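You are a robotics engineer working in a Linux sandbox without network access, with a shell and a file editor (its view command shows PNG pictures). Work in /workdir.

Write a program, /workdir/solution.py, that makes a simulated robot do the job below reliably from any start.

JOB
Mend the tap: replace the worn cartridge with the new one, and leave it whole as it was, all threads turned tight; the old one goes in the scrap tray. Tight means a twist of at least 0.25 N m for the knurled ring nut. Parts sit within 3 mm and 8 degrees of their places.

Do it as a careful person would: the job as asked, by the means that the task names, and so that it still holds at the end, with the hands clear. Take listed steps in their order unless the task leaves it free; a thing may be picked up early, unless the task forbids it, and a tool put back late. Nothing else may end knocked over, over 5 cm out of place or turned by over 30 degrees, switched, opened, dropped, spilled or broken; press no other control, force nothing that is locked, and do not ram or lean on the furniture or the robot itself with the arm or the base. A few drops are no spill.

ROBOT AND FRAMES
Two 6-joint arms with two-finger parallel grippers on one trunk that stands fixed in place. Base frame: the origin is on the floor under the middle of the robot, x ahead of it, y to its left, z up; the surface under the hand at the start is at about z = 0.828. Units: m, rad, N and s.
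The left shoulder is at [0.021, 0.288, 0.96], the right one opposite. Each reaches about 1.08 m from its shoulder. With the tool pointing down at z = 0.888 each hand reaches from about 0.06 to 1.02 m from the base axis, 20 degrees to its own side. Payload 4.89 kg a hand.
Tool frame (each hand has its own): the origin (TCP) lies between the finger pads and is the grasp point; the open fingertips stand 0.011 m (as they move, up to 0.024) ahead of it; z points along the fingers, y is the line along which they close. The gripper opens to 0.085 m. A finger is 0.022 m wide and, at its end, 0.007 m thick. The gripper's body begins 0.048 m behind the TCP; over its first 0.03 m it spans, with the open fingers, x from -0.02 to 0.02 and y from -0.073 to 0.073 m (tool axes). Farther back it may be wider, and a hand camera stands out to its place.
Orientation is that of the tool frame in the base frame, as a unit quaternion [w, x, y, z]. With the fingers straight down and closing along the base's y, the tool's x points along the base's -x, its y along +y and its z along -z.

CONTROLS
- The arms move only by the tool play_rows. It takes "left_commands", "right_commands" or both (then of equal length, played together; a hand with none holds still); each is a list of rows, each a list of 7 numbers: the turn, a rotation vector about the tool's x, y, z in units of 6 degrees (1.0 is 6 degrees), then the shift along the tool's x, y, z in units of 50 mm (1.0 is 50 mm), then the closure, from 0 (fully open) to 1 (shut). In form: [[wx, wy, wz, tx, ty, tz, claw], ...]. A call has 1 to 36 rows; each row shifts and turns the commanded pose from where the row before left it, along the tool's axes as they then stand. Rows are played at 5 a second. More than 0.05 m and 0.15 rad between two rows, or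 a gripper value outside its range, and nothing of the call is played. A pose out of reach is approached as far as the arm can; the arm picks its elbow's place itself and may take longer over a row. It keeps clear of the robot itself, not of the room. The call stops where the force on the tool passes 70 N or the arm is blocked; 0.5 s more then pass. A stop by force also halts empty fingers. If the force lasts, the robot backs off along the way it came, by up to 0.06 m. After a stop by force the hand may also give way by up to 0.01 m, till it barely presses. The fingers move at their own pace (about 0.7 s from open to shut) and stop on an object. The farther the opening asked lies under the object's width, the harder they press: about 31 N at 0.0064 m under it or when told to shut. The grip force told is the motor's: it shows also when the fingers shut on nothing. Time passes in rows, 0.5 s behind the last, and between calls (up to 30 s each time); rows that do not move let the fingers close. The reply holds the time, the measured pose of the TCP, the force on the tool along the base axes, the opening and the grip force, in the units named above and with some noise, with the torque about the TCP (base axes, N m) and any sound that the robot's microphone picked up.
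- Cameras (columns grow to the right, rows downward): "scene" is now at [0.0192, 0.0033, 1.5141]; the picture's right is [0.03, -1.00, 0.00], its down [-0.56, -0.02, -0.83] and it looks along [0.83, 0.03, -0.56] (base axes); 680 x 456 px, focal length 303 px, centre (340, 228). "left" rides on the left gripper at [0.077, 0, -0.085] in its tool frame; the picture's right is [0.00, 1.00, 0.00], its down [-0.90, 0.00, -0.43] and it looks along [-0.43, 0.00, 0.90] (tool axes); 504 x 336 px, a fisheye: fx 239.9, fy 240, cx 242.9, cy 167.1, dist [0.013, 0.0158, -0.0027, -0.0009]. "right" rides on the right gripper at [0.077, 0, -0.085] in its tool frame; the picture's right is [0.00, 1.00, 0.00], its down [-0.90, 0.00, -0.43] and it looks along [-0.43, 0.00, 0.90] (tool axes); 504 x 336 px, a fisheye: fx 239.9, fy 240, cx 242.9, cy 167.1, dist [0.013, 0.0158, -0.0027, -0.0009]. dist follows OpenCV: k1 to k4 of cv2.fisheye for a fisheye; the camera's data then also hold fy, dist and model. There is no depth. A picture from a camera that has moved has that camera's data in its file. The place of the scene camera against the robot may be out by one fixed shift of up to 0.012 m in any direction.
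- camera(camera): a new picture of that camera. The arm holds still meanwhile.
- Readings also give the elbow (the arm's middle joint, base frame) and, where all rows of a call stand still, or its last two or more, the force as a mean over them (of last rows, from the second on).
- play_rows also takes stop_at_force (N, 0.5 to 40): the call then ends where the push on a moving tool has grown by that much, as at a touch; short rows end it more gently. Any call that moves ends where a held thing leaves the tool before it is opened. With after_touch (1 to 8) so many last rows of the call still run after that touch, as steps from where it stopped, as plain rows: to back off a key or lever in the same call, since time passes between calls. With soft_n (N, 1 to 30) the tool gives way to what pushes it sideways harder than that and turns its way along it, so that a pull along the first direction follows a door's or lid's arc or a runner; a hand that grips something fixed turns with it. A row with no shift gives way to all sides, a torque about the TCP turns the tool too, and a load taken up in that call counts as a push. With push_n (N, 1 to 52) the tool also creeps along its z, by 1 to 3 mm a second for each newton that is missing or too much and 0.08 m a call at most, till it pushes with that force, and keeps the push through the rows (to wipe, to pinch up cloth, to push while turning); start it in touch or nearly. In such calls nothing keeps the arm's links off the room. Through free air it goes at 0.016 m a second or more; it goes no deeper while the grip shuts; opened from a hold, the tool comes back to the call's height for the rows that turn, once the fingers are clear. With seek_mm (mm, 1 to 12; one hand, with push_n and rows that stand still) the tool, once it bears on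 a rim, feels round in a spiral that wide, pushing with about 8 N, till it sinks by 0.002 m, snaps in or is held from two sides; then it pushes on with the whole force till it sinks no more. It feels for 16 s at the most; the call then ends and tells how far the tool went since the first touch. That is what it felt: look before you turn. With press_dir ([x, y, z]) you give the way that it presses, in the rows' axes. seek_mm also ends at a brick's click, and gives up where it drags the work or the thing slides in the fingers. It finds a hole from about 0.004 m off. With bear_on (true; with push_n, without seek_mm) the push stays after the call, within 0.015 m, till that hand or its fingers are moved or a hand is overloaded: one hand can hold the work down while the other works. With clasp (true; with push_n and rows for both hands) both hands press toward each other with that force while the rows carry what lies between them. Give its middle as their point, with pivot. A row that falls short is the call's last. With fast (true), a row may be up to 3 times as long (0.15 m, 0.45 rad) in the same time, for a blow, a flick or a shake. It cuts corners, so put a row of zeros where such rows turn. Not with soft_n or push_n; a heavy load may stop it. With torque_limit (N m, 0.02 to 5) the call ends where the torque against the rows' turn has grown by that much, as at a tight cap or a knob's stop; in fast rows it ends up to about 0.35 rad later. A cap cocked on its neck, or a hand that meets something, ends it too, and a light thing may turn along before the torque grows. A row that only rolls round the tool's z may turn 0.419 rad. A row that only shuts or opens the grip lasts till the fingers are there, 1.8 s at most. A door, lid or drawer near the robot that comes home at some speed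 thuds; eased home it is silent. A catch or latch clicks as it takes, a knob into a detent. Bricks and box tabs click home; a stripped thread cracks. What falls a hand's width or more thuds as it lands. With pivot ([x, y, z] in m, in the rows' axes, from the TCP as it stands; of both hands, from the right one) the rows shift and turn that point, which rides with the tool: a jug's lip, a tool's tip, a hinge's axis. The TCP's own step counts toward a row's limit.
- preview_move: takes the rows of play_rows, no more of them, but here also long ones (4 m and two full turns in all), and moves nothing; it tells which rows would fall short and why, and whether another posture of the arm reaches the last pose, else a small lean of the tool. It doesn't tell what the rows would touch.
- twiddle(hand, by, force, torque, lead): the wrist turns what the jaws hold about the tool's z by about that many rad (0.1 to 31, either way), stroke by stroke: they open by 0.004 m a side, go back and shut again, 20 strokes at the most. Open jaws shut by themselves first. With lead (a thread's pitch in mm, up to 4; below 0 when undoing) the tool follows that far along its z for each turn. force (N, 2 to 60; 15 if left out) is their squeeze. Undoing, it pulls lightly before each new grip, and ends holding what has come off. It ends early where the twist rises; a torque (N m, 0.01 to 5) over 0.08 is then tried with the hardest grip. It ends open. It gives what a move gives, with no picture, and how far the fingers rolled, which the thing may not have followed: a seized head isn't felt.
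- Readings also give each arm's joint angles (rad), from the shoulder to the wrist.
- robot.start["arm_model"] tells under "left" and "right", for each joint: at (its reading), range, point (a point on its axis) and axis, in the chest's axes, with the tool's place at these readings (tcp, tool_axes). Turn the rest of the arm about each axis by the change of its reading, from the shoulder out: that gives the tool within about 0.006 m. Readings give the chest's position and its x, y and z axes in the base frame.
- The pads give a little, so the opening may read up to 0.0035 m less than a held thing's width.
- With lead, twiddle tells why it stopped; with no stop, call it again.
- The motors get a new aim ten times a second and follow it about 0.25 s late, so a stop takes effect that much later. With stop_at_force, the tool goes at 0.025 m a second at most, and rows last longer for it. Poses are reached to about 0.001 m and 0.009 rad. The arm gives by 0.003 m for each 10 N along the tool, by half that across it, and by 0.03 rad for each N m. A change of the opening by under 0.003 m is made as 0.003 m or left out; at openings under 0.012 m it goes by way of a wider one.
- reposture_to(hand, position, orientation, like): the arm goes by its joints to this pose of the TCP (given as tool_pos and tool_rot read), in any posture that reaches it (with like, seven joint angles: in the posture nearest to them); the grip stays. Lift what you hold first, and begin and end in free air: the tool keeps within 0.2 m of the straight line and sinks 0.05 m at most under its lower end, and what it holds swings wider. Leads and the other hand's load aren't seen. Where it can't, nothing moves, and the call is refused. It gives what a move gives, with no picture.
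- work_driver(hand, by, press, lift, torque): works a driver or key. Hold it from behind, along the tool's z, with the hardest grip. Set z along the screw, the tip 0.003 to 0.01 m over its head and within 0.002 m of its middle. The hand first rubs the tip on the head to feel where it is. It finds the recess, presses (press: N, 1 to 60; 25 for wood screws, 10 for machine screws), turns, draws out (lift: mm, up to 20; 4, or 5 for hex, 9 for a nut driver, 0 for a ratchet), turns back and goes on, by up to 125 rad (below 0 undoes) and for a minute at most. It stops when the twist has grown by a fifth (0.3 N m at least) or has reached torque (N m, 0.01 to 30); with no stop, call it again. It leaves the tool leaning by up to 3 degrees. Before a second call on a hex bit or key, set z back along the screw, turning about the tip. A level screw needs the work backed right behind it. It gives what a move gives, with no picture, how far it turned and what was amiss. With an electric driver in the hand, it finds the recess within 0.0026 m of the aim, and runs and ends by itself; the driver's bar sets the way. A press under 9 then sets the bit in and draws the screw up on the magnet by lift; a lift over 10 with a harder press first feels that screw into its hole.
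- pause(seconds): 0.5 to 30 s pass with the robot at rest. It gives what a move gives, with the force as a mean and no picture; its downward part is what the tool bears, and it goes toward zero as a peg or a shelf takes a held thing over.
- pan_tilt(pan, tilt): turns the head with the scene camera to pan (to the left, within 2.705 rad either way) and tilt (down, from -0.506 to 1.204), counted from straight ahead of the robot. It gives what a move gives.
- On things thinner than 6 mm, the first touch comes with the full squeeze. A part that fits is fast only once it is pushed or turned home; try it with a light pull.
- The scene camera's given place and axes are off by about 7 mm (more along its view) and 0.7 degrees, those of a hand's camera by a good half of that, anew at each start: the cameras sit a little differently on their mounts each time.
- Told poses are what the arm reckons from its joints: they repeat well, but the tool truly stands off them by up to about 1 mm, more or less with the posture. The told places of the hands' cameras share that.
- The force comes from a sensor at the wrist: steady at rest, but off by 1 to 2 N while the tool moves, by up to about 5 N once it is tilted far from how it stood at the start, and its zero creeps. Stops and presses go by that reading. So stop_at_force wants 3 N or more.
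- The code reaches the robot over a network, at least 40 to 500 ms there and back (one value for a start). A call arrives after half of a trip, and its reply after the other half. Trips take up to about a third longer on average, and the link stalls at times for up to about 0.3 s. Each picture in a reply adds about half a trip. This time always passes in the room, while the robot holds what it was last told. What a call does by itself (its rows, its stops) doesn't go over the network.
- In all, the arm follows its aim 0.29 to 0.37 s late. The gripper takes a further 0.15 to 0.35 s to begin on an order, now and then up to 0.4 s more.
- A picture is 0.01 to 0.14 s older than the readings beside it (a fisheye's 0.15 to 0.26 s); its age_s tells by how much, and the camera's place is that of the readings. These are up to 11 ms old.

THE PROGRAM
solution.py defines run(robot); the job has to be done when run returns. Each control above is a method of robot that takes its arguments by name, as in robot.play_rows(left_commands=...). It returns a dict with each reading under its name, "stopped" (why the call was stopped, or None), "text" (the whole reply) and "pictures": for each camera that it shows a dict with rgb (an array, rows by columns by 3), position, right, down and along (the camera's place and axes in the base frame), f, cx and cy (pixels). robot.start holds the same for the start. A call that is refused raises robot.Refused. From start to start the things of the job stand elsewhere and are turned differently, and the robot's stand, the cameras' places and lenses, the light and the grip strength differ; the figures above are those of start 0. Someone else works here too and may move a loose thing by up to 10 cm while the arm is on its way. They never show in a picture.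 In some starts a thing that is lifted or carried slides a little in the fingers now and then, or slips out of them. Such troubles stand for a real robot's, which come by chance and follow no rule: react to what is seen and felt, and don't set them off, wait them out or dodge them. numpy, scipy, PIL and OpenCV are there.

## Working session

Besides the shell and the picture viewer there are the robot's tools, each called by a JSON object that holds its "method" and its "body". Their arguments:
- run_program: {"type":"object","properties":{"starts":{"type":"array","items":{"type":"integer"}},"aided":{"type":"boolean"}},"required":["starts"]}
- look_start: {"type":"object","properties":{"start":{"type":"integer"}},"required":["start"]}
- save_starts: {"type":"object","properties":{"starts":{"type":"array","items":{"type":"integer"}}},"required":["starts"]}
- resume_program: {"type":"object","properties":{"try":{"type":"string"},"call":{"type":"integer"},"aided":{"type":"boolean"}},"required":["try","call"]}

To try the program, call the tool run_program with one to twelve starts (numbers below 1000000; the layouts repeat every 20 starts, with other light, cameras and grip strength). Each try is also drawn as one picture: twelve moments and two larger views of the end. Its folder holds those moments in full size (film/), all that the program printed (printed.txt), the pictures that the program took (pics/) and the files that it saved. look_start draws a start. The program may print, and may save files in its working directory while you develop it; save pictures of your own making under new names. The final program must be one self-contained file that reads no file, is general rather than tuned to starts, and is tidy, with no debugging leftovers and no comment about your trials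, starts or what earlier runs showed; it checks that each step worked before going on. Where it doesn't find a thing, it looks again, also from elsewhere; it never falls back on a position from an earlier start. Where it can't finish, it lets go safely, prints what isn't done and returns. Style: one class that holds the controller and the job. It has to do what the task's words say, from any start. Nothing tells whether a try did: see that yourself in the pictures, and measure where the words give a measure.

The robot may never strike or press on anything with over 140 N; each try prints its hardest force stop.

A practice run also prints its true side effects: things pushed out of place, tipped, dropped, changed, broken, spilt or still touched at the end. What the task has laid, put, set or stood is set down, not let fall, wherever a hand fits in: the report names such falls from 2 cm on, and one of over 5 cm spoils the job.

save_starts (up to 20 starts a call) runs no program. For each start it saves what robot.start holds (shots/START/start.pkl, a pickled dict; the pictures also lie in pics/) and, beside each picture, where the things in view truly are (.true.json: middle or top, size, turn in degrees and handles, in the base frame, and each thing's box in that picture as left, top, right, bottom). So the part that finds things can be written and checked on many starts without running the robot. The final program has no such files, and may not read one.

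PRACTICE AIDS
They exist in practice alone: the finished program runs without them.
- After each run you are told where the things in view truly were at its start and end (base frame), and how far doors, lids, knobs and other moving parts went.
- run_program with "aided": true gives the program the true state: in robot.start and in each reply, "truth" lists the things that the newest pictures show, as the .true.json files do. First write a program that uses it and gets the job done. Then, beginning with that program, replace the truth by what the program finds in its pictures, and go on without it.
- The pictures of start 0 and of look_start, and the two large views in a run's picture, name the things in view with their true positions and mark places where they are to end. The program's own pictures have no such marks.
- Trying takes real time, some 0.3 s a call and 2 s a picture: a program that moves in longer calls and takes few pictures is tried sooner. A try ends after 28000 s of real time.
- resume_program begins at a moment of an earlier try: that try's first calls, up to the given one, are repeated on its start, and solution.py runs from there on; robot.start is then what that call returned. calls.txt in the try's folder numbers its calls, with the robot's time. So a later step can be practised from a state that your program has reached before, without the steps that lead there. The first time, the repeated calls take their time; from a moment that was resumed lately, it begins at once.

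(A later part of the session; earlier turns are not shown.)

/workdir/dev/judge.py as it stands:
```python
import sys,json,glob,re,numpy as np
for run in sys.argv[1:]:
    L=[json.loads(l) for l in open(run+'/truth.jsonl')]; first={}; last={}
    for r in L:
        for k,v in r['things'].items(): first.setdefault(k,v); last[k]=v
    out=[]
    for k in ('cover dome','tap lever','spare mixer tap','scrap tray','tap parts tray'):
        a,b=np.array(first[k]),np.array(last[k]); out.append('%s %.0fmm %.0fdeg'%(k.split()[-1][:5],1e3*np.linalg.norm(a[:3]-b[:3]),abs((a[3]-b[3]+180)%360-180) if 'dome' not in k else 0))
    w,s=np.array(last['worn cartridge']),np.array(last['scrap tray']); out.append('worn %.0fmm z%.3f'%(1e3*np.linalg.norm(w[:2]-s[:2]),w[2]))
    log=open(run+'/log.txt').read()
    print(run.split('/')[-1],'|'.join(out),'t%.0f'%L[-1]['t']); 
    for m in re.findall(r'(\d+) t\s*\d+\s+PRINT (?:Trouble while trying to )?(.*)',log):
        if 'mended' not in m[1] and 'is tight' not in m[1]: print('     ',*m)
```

{"method": "run_program", "body": {"starts": [220,221,222,223,224,225,226,227,228,229,230,231], "aided": true}}

```text
start 220: the program ran to its end; ended at 730 s after 371 calls; force stops 0; side effects: none; picture: runs/046_start220/film.png
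truly, at the start (base frame, m): spare mixer tap middle [0.641, -0.061, 0.895], turned -92.0 degrees; new cartridge middle [0.626, 0.15, 0.868], turned 168.0 degrees; cover dome middle [0.672, -0.062, 0.964], turned -92.0 degrees; tap lever middle [0.639, -0.06, 0.999], turned -92.0 degrees; scrap tray top [0.573, -0.257, 0.832], turned -104.0 degrees; scrap tray middle [0.573, -0.257, 0.843], turned -104.0 degrees; tap parts tray middle [0.621, 0.235, 0.834], turned -82.0 degrees; rechargeable battery middle [0.78, -0.25, 0.853], turned -80.0 degrees; battery tester test button middle [0.796, -0.334, 0.851], slid to -0.0 (shut 0.0, open 0.003)
truly, at the end (base frame, m): spare mixer tap middle [0.641, -0.061, 0.895], turned -92.0 degrees; cover dome middle [0.672, -0.062, 0.964], turned -90.0 degrees; tap lever middle [0.639, -0.06, 0.999], turned -93.0 degrees; worn cartridge middle [0.573, -0.259, 0.868], turned -105.0 degrees; scrap tray top [0.573, -0.257, 0.832], turned -104.0 degrees
truly, parts that move: battery tester test button slides from 0 (shut) to 3 (open) mm: -0 at the start, -0 to -0 on the way, -0 at the end; scent diffuser mist button slides from 0 (shut) to 3 (open) mm: -0 at the start, -0 to -0 on the way, -0 at the end; ultraviolet box lid turns from 0 (shut) to 100 (open) degrees: -0 at the start, -0 to -0 on the way, -0 at the end; top centre bench drawer slides from 0 (shut) to 380 (open) mm: 0 at the start, 0 to 0 on the way, 0 at the end; wax warmer heat dial turns from 0 (shut) to 180 (open) degrees: 0 at the start, 0 to 0 on the way, 0 at the end; middle centre bench drawer slides from 0 (shut) to 380 (open) mm: 0 at the start, 0 to 0 on the way, 0 at the end; top right bench drawer slides from 0 (shut) to 380 (open) mm: 0 at the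 start, 0 to 0 on the way, 0 at the end; ultrasonic cleaner start button slides from 0 (shut) to 3 (open) mm: -0 at the start, -0 to -0 on the way, -0 at the end
t 729.7 calls 371 cpu 41 troubles 1 The tap is mended.

start 221: the program ran to its end; ended at 919 s after 440 calls; force stops 0; side effects: none; picture: runs/046_start221/film.png
truly, at the start (base frame, m): spare mixer tap middle [0.739, 0.056, 0.895], turned -65.0 degrees; new cartridge middle [0.748, 0.244, 0.868], turned -97.0 degrees; cover dome middle [0.766, 0.069, 0.964], turned -65.0 degrees; tap lever middle [0.737, 0.055, 0.999], turned -65.0 degrees; scrap tray top [0.757, -0.202, 0.832], turned -68.0 degrees; tap parts tray middle [0.694, 0.322, 0.834], turned -93.0 degrees
truly, at the end (base frame, m): spare mixer tap middle [0.739, 0.056, 0.895], turned -64.0 degrees; cover dome middle [0.767, 0.069, 0.964], turned -68.0 degrees; tap lever middle [0.737, 0.055, 0.999], turned -65.0 degrees; worn cartridge middle [0.757, -0.201, 0.868], turned -96.0 degrees; scrap tray top [0.757, -0.202, 0.832], turned -68.0 degrees
truly, parts that move: battery tester test button slides from 0 (shut) to 3 (open) mm: -0 at the start, -0 to -0 on the way, -0 at the end; scent diffuser mist button slides from 0 (shut) to 3 (open) mm: -0 at the start, -0 to -0 on the way, -0 at the end; ultraviolet box lid turns from 0 (shut) to 100 (open) degrees: -0 at the start, -0 to -0 on the way, -0 at the end; ultraviolet box start button slides from 0 (shut) to 3 (open) mm: -0 at the start, -0 to -0 on the way, -0 at the end; electric toothbrush power button slides from 0 (shut) to 3 (open) mm: -0 at the start, -0 to -0 on the way, -0 at the end; top centre bench drawer slides from 0 (shut) to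 380 (open) mm: 0 at the start, 0 to 0 on the way, 0 at the end; wax warmer heat dial turns from 0 (shut) to 180 (open) degrees: 0 at the start, 0 to 0 on the way, 0 at the end; middle centre bench drawer slides from 0 (shut) to 380 (open) mm: 0 at the start, 0 to 0 on the way, 0 at the end
t 919.4 calls 440 cpu 130 troubles 2 The tap is mended.

start 222: the program ran to its end; ended at 711 s after 332 calls; force stops 0; side effects: none; picture: runs/046_start222/film.png
truly, at the start (base frame, m): spare mixer tap middle [0.663, 0.047, 0.895], turned -113.0 degrees; new cartridge middle [0.692, 0.23, 0.868], turned -135.0 degrees; cover dome middle [0.692, 0.035, 0.964], turned -113.0 degrees; tap lever middle [0.662, 0.048, 0.999], turned -113.0 degrees; scrap tray top [0.666, -0.15, 0.832], turned -85.0 degrees; tap parts tray middle [0.663, 0.31, 0.834], turned -90.0 degrees
truly, at the end (base frame, m): spare mixer tap middle [0.664, 0.047, 0.895], turned -113.0 degrees; cover dome middle [0.692, 0.035, 0.964], turned -107.0 degrees; tap lever middle [0.662, 0.048, 0.999], turned -113.0 degrees; worn cartridge middle [0.666, -0.148, 0.868], turned -113.0 degrees; scrap tray top [0.666, -0.15, 0.832], turned -85.0 degrees
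truly, parts that move: battery tester test button slides from 0 (shut) to 3 (open) mm: -0 at the start, -0 to -0 on the way, -0 at the end; scent diffuser mist button slides from 0 (shut) to 3 (open) mm: -0 at the start, -0 to -0 on the way, -0 at the end; ultraviolet box lid turns from 0 (shut) to 100 (open) degrees: -0 at the start, -0 to -0 on the way, -0 at the end; wax warmer heat dial turns from 0 (shut) to 180 (open) degrees: 0 at the start, 0 to 0 on the way, 0 at the end; top centre bench drawer slides from 0 (shut) to 380 (open) mm: 0 at the start, 0 to 0 on the way, 0 at the end; middle centre bench drawer slides from 0 (shut) to 380 (open) mm: 0 at the start, 0 to 0 on the way, 0 at the end; top right bench drawer slides from 0 (shut) to 380 (open) mm: 0 at the start, 0 to 0 on the way, 0 at the end; ultrasonic cleaner start button slides from 0 (shut) to 3 (open) mm: -0 at the start, -0 to -0 on the way, -0 at the end
t 710.9 calls 332 cpu 36 troubles 0 The tap is mended.

start 223: the program ran to its end; ended at 727 s after 356 calls; force stops 0; side effects: none; picture: runs/046_start223/film.png
truly, at the start (base frame, m): spare mixer tap middle [0.596, 0.132, 0.895], turned -112.0 degrees; new cartridge middle [0.612, 0.319, 0.868], turned -76.0 degrees; cover dome middle [0.625, 0.12, 0.964], turned -112.0 degrees; tap lever middle [0.595, 0.132, 0.999], turned -112.0 degrees; scrap tray top [0.656, -0.117, 0.832], turned -86.0 degrees; tap parts tray middle [0.614, 0.39, 0.834], turned -90.0 degrees
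truly, at the end (base frame, m): spare mixer tap middle [0.597, 0.132, 0.895], turned -112.0 degrees; cover dome middle [0.625, 0.12, 0.964], turned -113.0 degrees; tap lever middle [0.595, 0.132, 0.999], turned -112.0 degrees; worn cartridge middle [0.656, -0.116, 0.868], turned -116.0 degrees; scrap tray top [0.656, -0.117, 0.832], turned -86.0 degrees
truly, parts that move: battery tester test button slides from 0 (shut) to 3 (open) mm: -0 at the start, -0 to -0 on the way, -0 at the end; ultraviolet box lid turns from 0 (shut) to 100 (open) degrees: -0 at the start, -0 to -0 on the way, -0 at the end; wax warmer heat dial turns from 0 (shut) to 180 (open) degrees: 0 at the start, 0 to 0 on the way, 0 at the end; top centre bench drawer slides from 0 (shut) to 380 (open) mm: 0 at the start, 0 to 0 on the way, 0 at the end; middle centre bench drawer slides from 0 (shut) to 380 (open) mm: 0 at the start, 0 to 0 on the way, 0 at the end; top right bench drawer slides from 0 (shut) to 380 (open) mm: 0 at the start, 0 to 0 on the way, 0 at the end; scent diffuser mist button slides from 0 (shut) to 3 (open) mm: -0 at the start, -0 to -0 on the way, -0 at the end
t 726.5 calls 356 cpu 44 troubles 1 The tap is mended.

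start 224: the program ran to its end; ended at 669 s after 331 calls; force stops 0; side effects: none; picture: runs/046_start224/film.png
truly, at the start (base frame, m): spare mixer tap middle [0.559, 0.069, 0.895], turned -59.0 degrees; new cartridge middle [0.584, 0.251, 0.868], turned 61.0 degrees; cover dome middle [0.585, 0.085, 0.964], turned -59.0 degrees; tap lever middle [0.557, 0.069, 0.999], turned -59.0 degrees; scrap tray top [0.511, -0.137, 0.832], turned -99.0 degrees; scrap tray middle [0.511, -0.137, 0.843], turned -99.0 degrees; tap parts tray middle [0.564, 0.34, 0.834], turned -90.0 degrees; rechargeable battery middle [0.73, -0.15, 0.853], turned -80.0 degrees
truly, at the end (base frame, m): spare mixer tap middle [0.558, 0.069, 0.895], turned -59.0 degrees; cover dome middle [0.585, 0.085, 0.964], turned -59.0 degrees; tap lever middle [0.557, 0.069, 0.999], turned -59.0 degrees; worn cartridge middle [0.511, -0.14, 0.868], turned -69.0 degrees; scrap tray top [0.511, -0.137, 0.832], turned -99.0 degrees; mixer tap leaflet middle [0.561, 0.709, 0.961], turned -96.0 degrees
truly, parts that move: battery tester test button slides from 0 (shut) to 3 (open) mm: -0 at the start, -0 to -0 on the way, -0 at the end; top centre bench drawer slides from 0 (shut) to 380 (open) mm: 0 at the start, 0 to 0 on the way, 0 at the end; wax warmer heat dial turns from 0 (shut) to 180 (open) degrees: 0 at the start, 0 to 0 on the way, 0 at the end; middle centre bench drawer slides from 0 (shut) to 380 (open) mm: 0 at the start, 0 to 0 on the way, 0 at the end; top right bench drawer slides from 0 (shut) to 380 (open) mm: 0 at the start, 0 to 0 on the way, 0 at the end
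t 669.1 calls 331 cpu 35 troubles 0 The tap is mended.

start 225: the program ran to its end; ended at 747 s after 336 calls; force stops 0; side effects: none; picture: runs/046_start225/film.png
truly, at the start (base frame, m): spare mixer tap middle [0.602, 0.007, 0.895], turned -111.0 degrees; new cartridge middle [0.557, 0.187, 0.868], turned 175.0 degrees; cover dome middle [0.631, -0.004, 0.964], turned -111.0 degrees; tap lever middle [0.6, 0.008, 0.999], turned -111.0 degrees; scrap tray top [0.529, -0.236, 0.832], turned -81.0 degrees; tap parts tray middle [0.564, 0.279, 0.834], turned -92.0 degrees; measuring jug middle [0.79, 0.32, 0.9], turned 110.0 degrees; reading glasses middle [0.76, 0.1, 0.849], turned -78.0 degrees; scrap tray middle [0.529, -0.236, 0.843], turned -81.0 degrees
truly, at the end (base frame, m): spare mixer tap middle [0.602, 0.007, 0.895], turned -111.0 degrees; cover dome middle [0.631, -0.004, 0.964], turned -111.0 degrees; tap lever middle [0.6, 0.008, 0.999], turned -110.0 degrees; worn cartridge middle [0.528, -0.237, 0.868], turned -111.0 degrees; scrap tray top [0.529, -0.236, 0.832], turned -81.0 degrees; mixer tap leaflet middle [0.573, 0.66, 0.961], turned -92.0 degrees
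truly, parts that move: scent diffuser lid turns from 0 (shut) to 110 (open) degrees: -0 at the start, -0 to -0 on the way, -0 at the end; scent diffuser mist button slides from 0 (shut) to 3 (open) mm: -0 at the start, -0 to -0 on the way, -0 at the end; ultrasonic cleaner start button slides from 0 (shut) to 3 (open) mm: -0 at the start, -0 to -0 on the way, -0 at the end; battery tester test button slides from 0 (shut) to 3 (open) mm: -0 at the start, -0 to -0 on the way, -0 at the end; ultraviolet box lid turns from 0 (shut) to 100 (open) degrees: -0 at the start, -0 to -0 on the way, -0 at the end; top right bench drawer slides from 0 (shut) to 380 (open) mm: 0 at the start, 0 to 0 on the way, 0 at the end; ultraviolet box start button slides from 0 (shut) to 3 (open) mm: -0 at the start, -0 to -0 on the way, -0 at the end; wax warmer heat dial turns from 0 (shut) to 180 (open) degrees: 0 at the start, 0 to 0 on the way, 0 at the end
t 746.5 calls 336 cpu 37 troubles 0 The tap is mended.

start 226: the program ran to its end; ended at 676 s after 340 calls; force stops 0; side effects: none; picture: runs/046_start226/film.png
truly, at the start (base frame, m): spare mixer tap middle [0.6, 0.034, 0.895], turned -71.0 degrees; new cartridge middle [0.527, 0.221, 0.868], turned 68.0 degrees; cover dome middle [0.629, 0.044, 0.964], turned -71.0 degrees; tap lever middle [0.599, 0.033, 0.999], turned -71.0 degrees; scrap tray top [0.668, -0.175, 0.832], turned -82.0 degrees; tap parts tray middle [0.598, 0.327, 0.834], turned -87.0 degrees
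truly, at the end (base frame, m): spare mixer tap middle [0.6, 0.034, 0.895], turned -71.0 degrees; cover dome middle [0.629, 0.044, 0.964], turned -71.0 degrees; tap lever middle [0.599, 0.034, 0.999], turned -72.0 degrees; worn cartridge middle [0.669, -0.175, 0.868], turned -82.0 degrees; scrap tray top [0.668, -0.175, 0.832], turned -82.0 degrees
truly, parts that move: battery tester test button slides from 0 (shut) to 3 (open) mm: -0 at the start, -0 to -0 on the way, -0 at the end; scent diffuser mist button slides from 0 (shut) to 3 (open) mm: -0 at the start, -0 to -0 on the way, -0 at the end; ultraviolet box lid turns from 0 (shut) to 100 (open) degrees: -0 at the start, -0 to -0 on the way, -0 at the end; ultraviolet box start button slides from 0 (shut) to 3 (open) mm: -0 at the start, -0 to -0 on the way, -0 at the end; top centre bench drawer slides from 0 (shut) to 380 (open) mm: 0 at the start, 0 to 0 on the way, 0 at the end; wax warmer heat dial turns from 0 (shut) to 180 (open) degrees: 0 at the start, 0 to 0 on the way, 0 at the end; middle centre bench drawer slides from 0 (shut) to 380 (open) mm: 0 at the start, 0 to 0 on the way, 0 at the end; top right bench drawer slides from 0 (shut) to 380 (open) mm: 0 at the start, 0 to 0 on the way, 0 at the end
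t 676.4 calls 340 cpu 37 troubles 0 The tap is mended.

start 227: the program ran to its end; ended at 705 s after 341 calls; force stops 0; side effects: none; picture: runs/046_start227/film.png
truly, at the start (base frame, m): spare mixer tap middle [0.57, -0.034, 0.895], turned -89.0 degrees; new cartridge middle [0.537, 0.172, 0.868], turned 77.0 degrees; cover dome middle [0.601, -0.034, 0.964], turned -89.0 degrees; tap lever middle [0.568, -0.034, 0.999], turned -89.0 degrees; scrap tray top [0.523, -0.234, 0.832], turned -71.0 degrees; tap parts tray middle [0.51, 0.276, 0.834], turned -96.0 degrees; measuring jug middle [0.74, 0.32, 0.9], turned 110.0 degrees; reading glasses middle [0.71, 0.1, 0.849], turned -78.0 degrees; scrap tray middle [0.523, -0.234, 0.843], turned -71.0 degrees
truly, at the end (base frame, m): spare mixer tap middle [0.57, -0.034, 0.895], turned -89.0 degrees; cover dome middle [0.601, -0.034, 0.964], turned -90.0 degrees; tap lever middle [0.568, -0.034, 0.999], turned -89.0 degrees; worn cartridge middle [0.523, -0.233, 0.868], turned -101.0 degrees; scrap tray top [0.523, -0.234, 0.832], turned -71.0 degrees; mixer tap leaflet middle [0.531, 0.767, 0.961], turned -88.0 degrees
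truly, parts that move: battery tester test button slides from 0 (shut) to 3 (open) mm: -0 at the start, -0 to -0 on the way, -0 at the end; scent diffuser lid turns from 0 (shut) to 110 (open) degrees: -0 at the start, -0 to -0 on the way, -0 at the end; scent diffuser mist button slides from 0 (shut) to 3 (open) mm: -0 at the start, -0 to -0 on the way, -0 at the end; ultraviolet box lid turns from 0 (shut) to 100 (open) degrees: -0 at the start, -0 to -0 on the way, -0 at the end; ultraviolet box start button slides from 0 (shut) to 3 (open) mm: -0 at the start, -0 to -0 on the way, -0 at the end; top centre bench drawer slides from 0 (shut) to 380 (open) mm: 0 at the start, 0 to 0 on the way, 0 at the end; wax warmer heat dial turns from 0 (shut) to 180 (open) degrees: 0 at the start, 0 to 0 on the way, 0 at the end; ultrasonic cleaner start button slides from 0 (shut) to 3 (open) mm: -0 at the start, -0 to -0 on the way, -0 at the end
t 705.1 calls 341 cpu 36 troubles 0 The tap is mended.

start 228: the program ran to its end; ended at 661 s after 343 calls; force stops 0; side effects: none; picture: runs/046_start228/film.png
truly, at the start (base frame, m): spare mixer tap middle [0.689, -0.102, 0.895], turned -101.0 degrees; new cartridge middle [0.693, 0.104, 0.868], turned 131.0 degrees; cover dome middle [0.719, -0.108, 0.964], turned -101.0 degrees; tap lever middle [0.687, -0.102, 0.999], turned -101.0 degrees; scrap tray top [0.714, -0.354, 0.832], turned -99.0 degrees; scrap tray middle [0.714, -0.354, 0.843], turned -99.0 degrees
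truly, at the end (base frame, m): spare mixer tap middle [0.689, -0.102, 0.895], turned -101.0 degrees; cover dome middle [0.719, -0.108, 0.964], turned -102.0 degrees; tap lever middle [0.687, -0.102, 0.999], turned -102.0 degrees; worn cartridge middle [0.715, -0.355, 0.868], turned -100.0 degrees; scrap tray top [0.714, -0.354, 0.832], turned -99.0 degrees
truly, parts that move: scent diffuser lid turns from 0 (shut) to 110 (open) degrees: -0 at the start, -0 to -0 on the way, -0 at the end; battery tester test button slides from 0 (shut) to 3 (open) mm: -0 at the start, -0 to -0 on the way, -0 at the end; scent diffuser mist button slides from 0 (shut) to 3 (open) mm: -0 at the start, -0 to -0 on the way, -0 at the end; ultraviolet box lid turns from 0 (shut) to 100 (open) degrees: -0 at the start, -0 to -0 on the way, -0 at the end; top right bench drawer slides from 0 (shut) to 380 (open) mm: 0 at the start, 0 to 0 on the way, 0 at the end; ultraviolet box start button slides from 0 (shut) to 3 (open) mm: -0 at the start, -0 to -0 on the way, -0 at the end; top centre bench drawer slides from 0 (shut) to 380 (open) mm: 0 at the start, 0 to 0 on the way, 0 at the end; wax warmer heat dial turns from 0 (shut) to 180 (open) degrees: 0 at the start, 0 to 0 on the way, 0 at the end
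t 661.1 calls 343 cpu 38 troubles 0 The tap is mended.

start 229: the program ran to its end; ended at 782 s after 379 calls; force stops 0; side effects: none; picture: runs/046_start229/film.png
truly, at the start (base frame, m): spare mixer tap middle [0.527, 0.045, 0.895], turned -120.0 degrees; new cartridge middle [0.555, 0.212, 0.868], turned 61.0 degrees; cover dome middle [0.554, 0.03, 0.964], turned -120.0 degrees; tap lever middle [0.525, 0.046, 0.999], turned -120.0 degrees; scrap tray top [0.553, -0.192, 0.832], turned -100.0 degrees; scrap tray middle [0.553, -0.192, 0.843], turned -100.0 degrees; rechargeable battery middle [0.68, -0.15, 0.853], turned -80.0 degrees; battery tester test button middle [0.696, -0.234, 0.851], slid to -0.0 (shut 0.0, open 0.003); rechargeable battery middle [0.7, -0.115, 0.853], turned -80.0 degrees; battery tester middle [0.73, -0.23, 0.848], turned -84.0 degrees; ultraviolet box lid middle [0.734, -0.43, 0.885], turned to -0.0 degrees (shut 0.0, open 100.0); tap parts tray middle [0.507, 0.316, 0.834], turned -84.0 degrees; ultraviolet box middle [0.716, -0.43, 0.853], turned -90.0 degrees; ultraviolet box start button middle [0.663, -0.51, 0.861], slid to -0.0 (shut 0.0, open 0.003); silver ring middle [0.68, 0.01, 0.832], turned -90.0 degrees; reading glasses middle [0.71, 0.15, 0.849], turned -78.0 degrees
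truly, at the end (base frame, m): spare mixer tap middle [0.527, 0.045, 0.895], turned -120.0 degrees; cover dome middle [0.554, 0.03, 0.964], turned -120.0 degrees; tap lever middle [0.526, 0.047, 0.999], turned -121.0 degrees; worn cartridge middle [0.553, -0.192, 0.868], turned -131.0 degrees; scrap tray top [0.553, -0.192, 0.832], turned -100.0 degrees; mixer tap leaflet middle [0.505, 0.701, 0.961], turned -88.0 degrees
truly, parts that move: battery tester test button slides from 0 (shut) to 3 (open) mm: -0 at the start, -0 to -0 on the way, -0 at the end; ultraviolet box lid turns from 0 (shut) to 100 (open) degrees: -0 at the start, -0 to -0 on the way, -0 at the end; ultraviolet box start button slides from 0 (shut) to 3 (open) mm: -0 at the start, -0 to -0 on the way, -0 at the end; top centre bench drawer slides from 0 (shut) to 380 (open) mm: 0 at the start, 0 to 0 on the way, 0 at the end; wax warmer heat dial turns from 0 (shut) to 180 (open) degrees: 0 at the start, 0 to 0 on the way, 0 at the end; middle centre bench drawer slides from 0 (shut) to 380 (open) mm: 0 at the start, 0 to 0 on the way, 0 at the end; ultrasonic cleaner start button slides from 0 (shut) to 3 (open) mm: -0 at the start, -0 to -0 on the way, -0 at the end; top right bench drawer slides from 0 (shut) to 380 (open) mm: 0 at the start, 0 to 0 on the way, 0 at the end
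t 782.1 calls 379 cpu 53 troubles 2 The tap is mended.

start 230: the program ran to its end; ended at 680 s after 342 calls; force stops 0; side effects: none; picture: runs/046_start230/film.png
truly, at the start (base frame, m): spare mixer tap middle [0.579, -0.041, 0.895], turned -65.0 degrees; new cartridge middle [0.528, 0.145, 0.868], turned 158.0 degrees; cover dome middle [0.607, -0.028, 0.964], turned -65.0 degrees; tap lever middle [0.578, -0.042, 0.999], turned -65.0 degrees; scrap tray top [0.508, -0.296, 0.832], turned -82.0 degrees; scrap tray middle [0.508, -0.296, 0.843], turned -82.0 degrees; tap parts tray middle [0.554, 0.247, 0.834], turned -86.0 degrees; rechargeable battery middle [0.73, -0.25, 0.853], turned -80.0 degrees
truly, at the end (base frame, m): spare mixer tap middle [0.579, -0.041, 0.895], turned -65.0 degrees; cover dome middle [0.607, -0.028, 0.964], turned -58.0 degrees; tap lever middle [0.578, -0.042, 0.999], turned -64.0 degrees; worn cartridge middle [0.509, -0.298, 0.868], turned -52.0 degrees; scrap tray top [0.508, -0.296, 0.832], turned -82.0 degrees; mixer tap leaflet middle [0.576, 0.698, 0.961], turned -87.0 degrees
truly, parts that move: battery tester test button slides from 0 (shut) to 3 (open) mm: -0 at the start, -0 to -0 on the way, -0 at the end; ultraviolet box lid turns from 0 (shut) to 100 (open) degrees: -0 at the start, -0 to -0 on the way, -0 at the end; ultraviolet box start button slides from 0 (shut) to 3 (open) mm: -0 at the start, -0 to -0 on the way, -0 at the end; top right bench drawer slides from 0 (shut) to 380 (open) mm: 0 at the start, 0 to 0 on the way, 0 at the end; top centre bench drawer slides from 0 (shut) to 380 (open) mm: 0 at the start, 0 to 0 on the way, 0 at the end; wax warmer heat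 dial turns from 0 (shut) to 180 (open) degrees: 0 at the start, 0 to 0 on the way, 0 at the end; ultrasonic cleaner start button slides from 0 (shut) to 3 (open) mm: -0 at the start, -0 to -0 on the way, -0 at the end; middle centre bench drawer slides from 0 (shut) to 380 (open) mm: 0 at the start, 0 to 0 on the way, 0 at the end
t 679.6 calls 342 cpu 39 troubles 0 The tap is mended.

start 231: the program ran to its end; ended at 690 s after 338 calls; force stops 0; side effects: none; picture: runs/046_start231/film.png
truly, at the start (base frame, m): spare mixer tap middle [0.504, -0.056, 0.895], turned -117.0 degrees; new cartridge middle [0.484, 0.132, 0.868], turned 77.0 degrees; cover dome middle [0.532, -0.069, 0.964], turned -117.0 degrees; tap lever middle [0.503, -0.055, 0.999], turned -117.0 degrees; scrap tray top [0.546, -0.292, 0.832], turned -82.0 degrees; scrap tray middle [0.546, -0.292, 0.843], turned -82.0 degrees
truly, at the end (base frame, m): spare mixer tap middle [0.504, -0.056, 0.895], turned -117.0 degrees; cover dome middle [0.532, -0.07, 0.964], turned -117.0 degrees; tap lever middle [0.503, -0.055, 0.999], turned -117.0 degrees; worn cartridge middle [0.546, -0.292, 0.868], turned -111.0 degrees; scrap tray top [0.546, -0.292, 0.832], turned -82.0 degrees; mixer tap leaflet middle [0.531, 0.653, 0.961], turned -90.0 degrees
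truly, parts that move: battery tester test button slides from 0 (shut) to 3 (open) mm: -0 at the start, -0 to -0 on the way, -0 at the end; ultraviolet box lid turns from 0 (shut) to 100 (open) degrees: -0 at the start, -0 to -0 on the way, -0 at the end; ultraviolet box start button slides from 0 (shut) to 3 (open) mm: -0 at the start, -0 to -0 on the way, -0 at the end; top centre bench drawer slides from 0 (shut) to 380 (open) mm: 0 at the start, 0 to 0 on the way, 0 at the end; wax warmer heat dial turns from 0 (shut) to 180 (open) degrees: 0 at the start, 0 to 0 on the way, 0 at the end; scent diffuser mist button slides from 0 (shut) to 3 (open) mm: -0 at the start, -0 to -0 on the way, -0 at the end; middle centre bench drawer slides from 0 (shut) to 380 (open) mm: 0 at the start, 0 to 0 on the way, 0 at the end; top right bench drawer slides from 0 (shut) to 380 (open) mm: 0 at the start, 0 to 0 on the way, 0 at the end
t 690.0 calls 338 cpu 34 troubles 0 The tap is mended.
```

```bash
cd /workdir && python dev/judge.py runs/046_* && grep -h "is tight" runs/046_*/log.txt | awk '{print $(NF-2)}' | tr '\n' ' '
```

```text
046_start220 dome 0mm 0deg|lever 0mm 1deg|tap 0mm 0deg|tray 0mm 0deg|tray 0mm 0deg|worn 2mm z0.868 t730
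      227 screw the ring nut tight: the nut slipped out of the fingers
046_start221 dome 1mm 0deg|lever 0mm 0deg|tap 0mm 1deg|tray 0mm 0deg|tray 1mm 0deg|worn 1mm z0.868 t919
      70 take off the lever: the lever slipped out of the fingers
      242 put the worn cartridge in the scrap tray: the worn cartridge slipped out of the fingers
046_start222 dome 0mm 0deg|lever 0mm 0deg|tap 1mm 0deg|tray 0mm 0deg|tray 0mm 0deg|worn 2mm z0.868 t711
046_start223 dome 0mm 0deg|lever 0mm 0deg|tap 1mm 0deg|tray 0mm 0deg|tray 0mm 0deg|worn 1mm z0.868 t726
      218 screw the ring nut tight: the fingers did not shut on the nut
046_start224 dome 0mm 0deg|lever 0mm 0deg|tap 1mm 0deg|tray 0mm 0deg|tray 0mm 0deg|worn 3mm z0.868 t669
046_start225 dome 0mm 0deg|lever 0mm 1deg|tap 0mm 0deg|tray 0mm 0deg|tray 0mm 0deg|worn 1mm z0.868 t746
046_start226 dome 0mm 0deg|lever 1mm 1deg|tap 0mm 0deg|tray 0mm 0deg|tray 0mm 0deg|worn 1mm z0.868 t676
046_start227 dome 0mm 0deg|lever 0mm 0deg|tap 0mm 0deg|tray 0mm 0deg|tray 0mm 0deg|worn 1mm z0.868 t705
046_start228 dome 0mm 0deg|lever 0mm 1deg|tap 0mm 0deg|tray 0mm 0deg|tray 0mm 0deg|worn 1mm z0.868 t661
046_start229 dome 0mm 0deg|lever 1mm 1deg|tap 0mm 0deg|tray 0mm 0deg|tray 0mm 0deg|worn 0mm z0.868 t782
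      65 take off the lever: the lever does not come free
      239 screw the ring nut tight: the fingers did not shut on the nut
046_start230 dome 0mm 0deg|lever 0mm 1deg|tap 0mm 0deg|tray 0mm 0deg|tray 0mm 0deg|worn 2mm z0.868 t680
046_start231 dome 1mm 0deg|lever 0mm 0deg|tap 0mm 0deg|tray 0mm 0deg|tray 0mm 0deg|worn 0mm z0.868 t690
0.49 0.43 0.43 0.43 0.43 0.43 0.46 0.50 0.43 0.42 0.49 0.47 
```

```bash
cd /workdir && grep -B7 -A8 "!! the lever does not come" runs/046_start229/log.txt | cut -c1-200; echo; for r in 223 229; do grep -B9 -A16 "!! the fingers did not shut" runs/046_start$r/log.txt | grep -v " \. [lr] " | cut -c1-200; echo; done; grep -B5 -A60 "!! the lever slipped" runs/046_start221/log.txt | grep -v " \. [lr] " | cut -c1-200
```

```text
 56 t110  > pick_up left lever
 58 t117   . l 8 at [ 554.    29.6 1050.3] F [0.3 0.5 0.2] Tz -0.01 w57.1  
 60 t118   = measure tap True q0.70 err [0.2 0.2 0.5] yaw -0.1 tilt 0.0/0 cpu1
 61 t120   . l 1 at [ 554.4   29.9 1039.2] F [-0.1  0.5  0.4] Tz -0.02 w57.1  
 62 t122   . l 1 stop_a=8 at [ 553.5   29.9 1005.7] F [0.2 0.5 0.5] Tz -0.02 w57.1  
 63 t124   . l 1 at [ 553.7   29.9 1005.7] F [0.7 3.8 0.3] Tz -0.01 w41.6  pop
 64 t126   . l 5 stop_a=20 at [ 553.4   30.2 1007.1] F [1.4 1.4 1.4] Tz -0.01 w41.6 the force on the tool changed by a 
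 65 t128   !! the lever does not come free
 65 t128  PRINT Trouble while trying to take off the lever: the lever does not come free
 66 t130  . l 1 stop_a=18 at [ 553.3   29.1 1042.4] F [-0.1  0.3  0. ] Tz -0.04 w57.5  
 66 t130  > recover left lever
 66 t130  > pick_up left lever
 68 t132   . l 1 at [ 554.2   30.2 1052.4] F [ 0.6  0.6 -0.4] Tz -0.03 w57.5  
 70 t133   = measure tap True q0.68 err [0.3 0.  0.5] yaw 0.1 tilt 0.0/0 cpu1
 71 t135   . l 1 at [ 554.3   29.1 1039.9] F [0.3 0.2 0.7] Tz -0.01 w57.5  
 72 t137   . l 1 stop_a=8 at [ 554.    30.2 1006.5] F [0.2 0.4 0.4] Tz 0.01 w57.5  

209 t410   > offer left nut
209 t410    > recover left nut
209 t410    > pick_up left nut
215 t418     = measure nut True q0.79 err [0.4 0.3 0. ] yaw -108.1 tilt 0.0/0 cpu0
218 t424     !! the fingers did not shut on the nut
218 t424  PRINT Trouble while trying to screw the ring nut tight: the fingers did not shut on the nut
220 t429  > screw_on
220 t429   > offer left nut
220 t429    > recover left nut
220 t429     > find left nut
236 t465      = inspect left nut at [670.4 380.3 847. ] q0.82 err [ 0.2 -0.1  0. ] yaw -108.9 tilt 0.4/0 cpu8

229 t456    > recover left nut
229 t456    > pick_up left nut
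235 t464     = measure nut True q0.81 err [-0.5 -0.6  0. ] yaw -105.8 tilt 0.0/0 cpu0
239 t472     !! the fingers did not shut on the nut
239 t472  PRINT Trouble while trying to screw the ring nut tight: the fingers did not shut on the nut
241 t476  > screw_on
241 t476   > offer left nut
241 t476    > recover left nut
241 t476     > find left nut
257 t513      = inspect left nut at [564.5 294.4 847. ] q0.71 err [-0.8 -1.1 -0. ] yaw -154.6 tilt 0.2/0 cpu13

 67 t117  > put_down left
 69 t120   > note_slip left
 70 t123    !! the lever slipped out of the fingers
 70 t123  PRINT Trouble while trying to take off the lever: the lever slipped out of the fingers
 71 t124  > recover left lever
 71 t124   > find left lever
 86 t155    = inspect left lever at [711.2 175.2 843. ] q0.18 err [93.2 16.5  3. ] yaw 100.1 tilt 91.9/90 cpu48
106 t225    = inspect left lever at [626.6 225.6 848. ] q0.51 err [ 0.1  0.  -0.3] yaw 28.9 tilt 86.3/90 cpu34
106 t225   > lying_grip left lever
116 t274   > stand_up lever
118 t275    = measure_grip left lever q0.59 grip [-5.3 -0.2  9.3] [43.2  0.8] err [ 1.1 -0.4 -0.9] yaw 25.5 tilt 86.1/89 PRIOR [ 1.3 -0.4 -1.6] yaw 22.6 tilt 86.2/89 cpu0
123 t283    = measure_grip left lever q0.64 grip [-5.3 -0.4  8.4] [43.2  1. ] err [-1.2  1.6 -1.5] yaw 5.4 tilt 70.7/74 PRIOR [-1.3  0.8 -1.9] yaw 5.3 tilt 70.7/74 cpu0
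130 t303    > put_down right
136 t314     = measure_grip right lever q0.35 grip [-6.2 -0.1 25.1] [22.3 -0.2] err [0.1 1.1 1.2] yaw 1.8 tilt 22.6/25 PRIOR [ 0.3  0.8 -0.4] yaw 1.3 tilt 22.6/25 cpu0
136 t314     = measure parts tray True q0.83 err [1.1 1.2 0.5] yaw 0.4 tilt 0.0/0 cpu0
146 t329     = measure lever True q0.81 err [-0.1 -1.   0.5] yaw -0.3 tilt 0.0/0 cpu0
147 t332  > recover left dome
147 t332  > pick_up left dome
```

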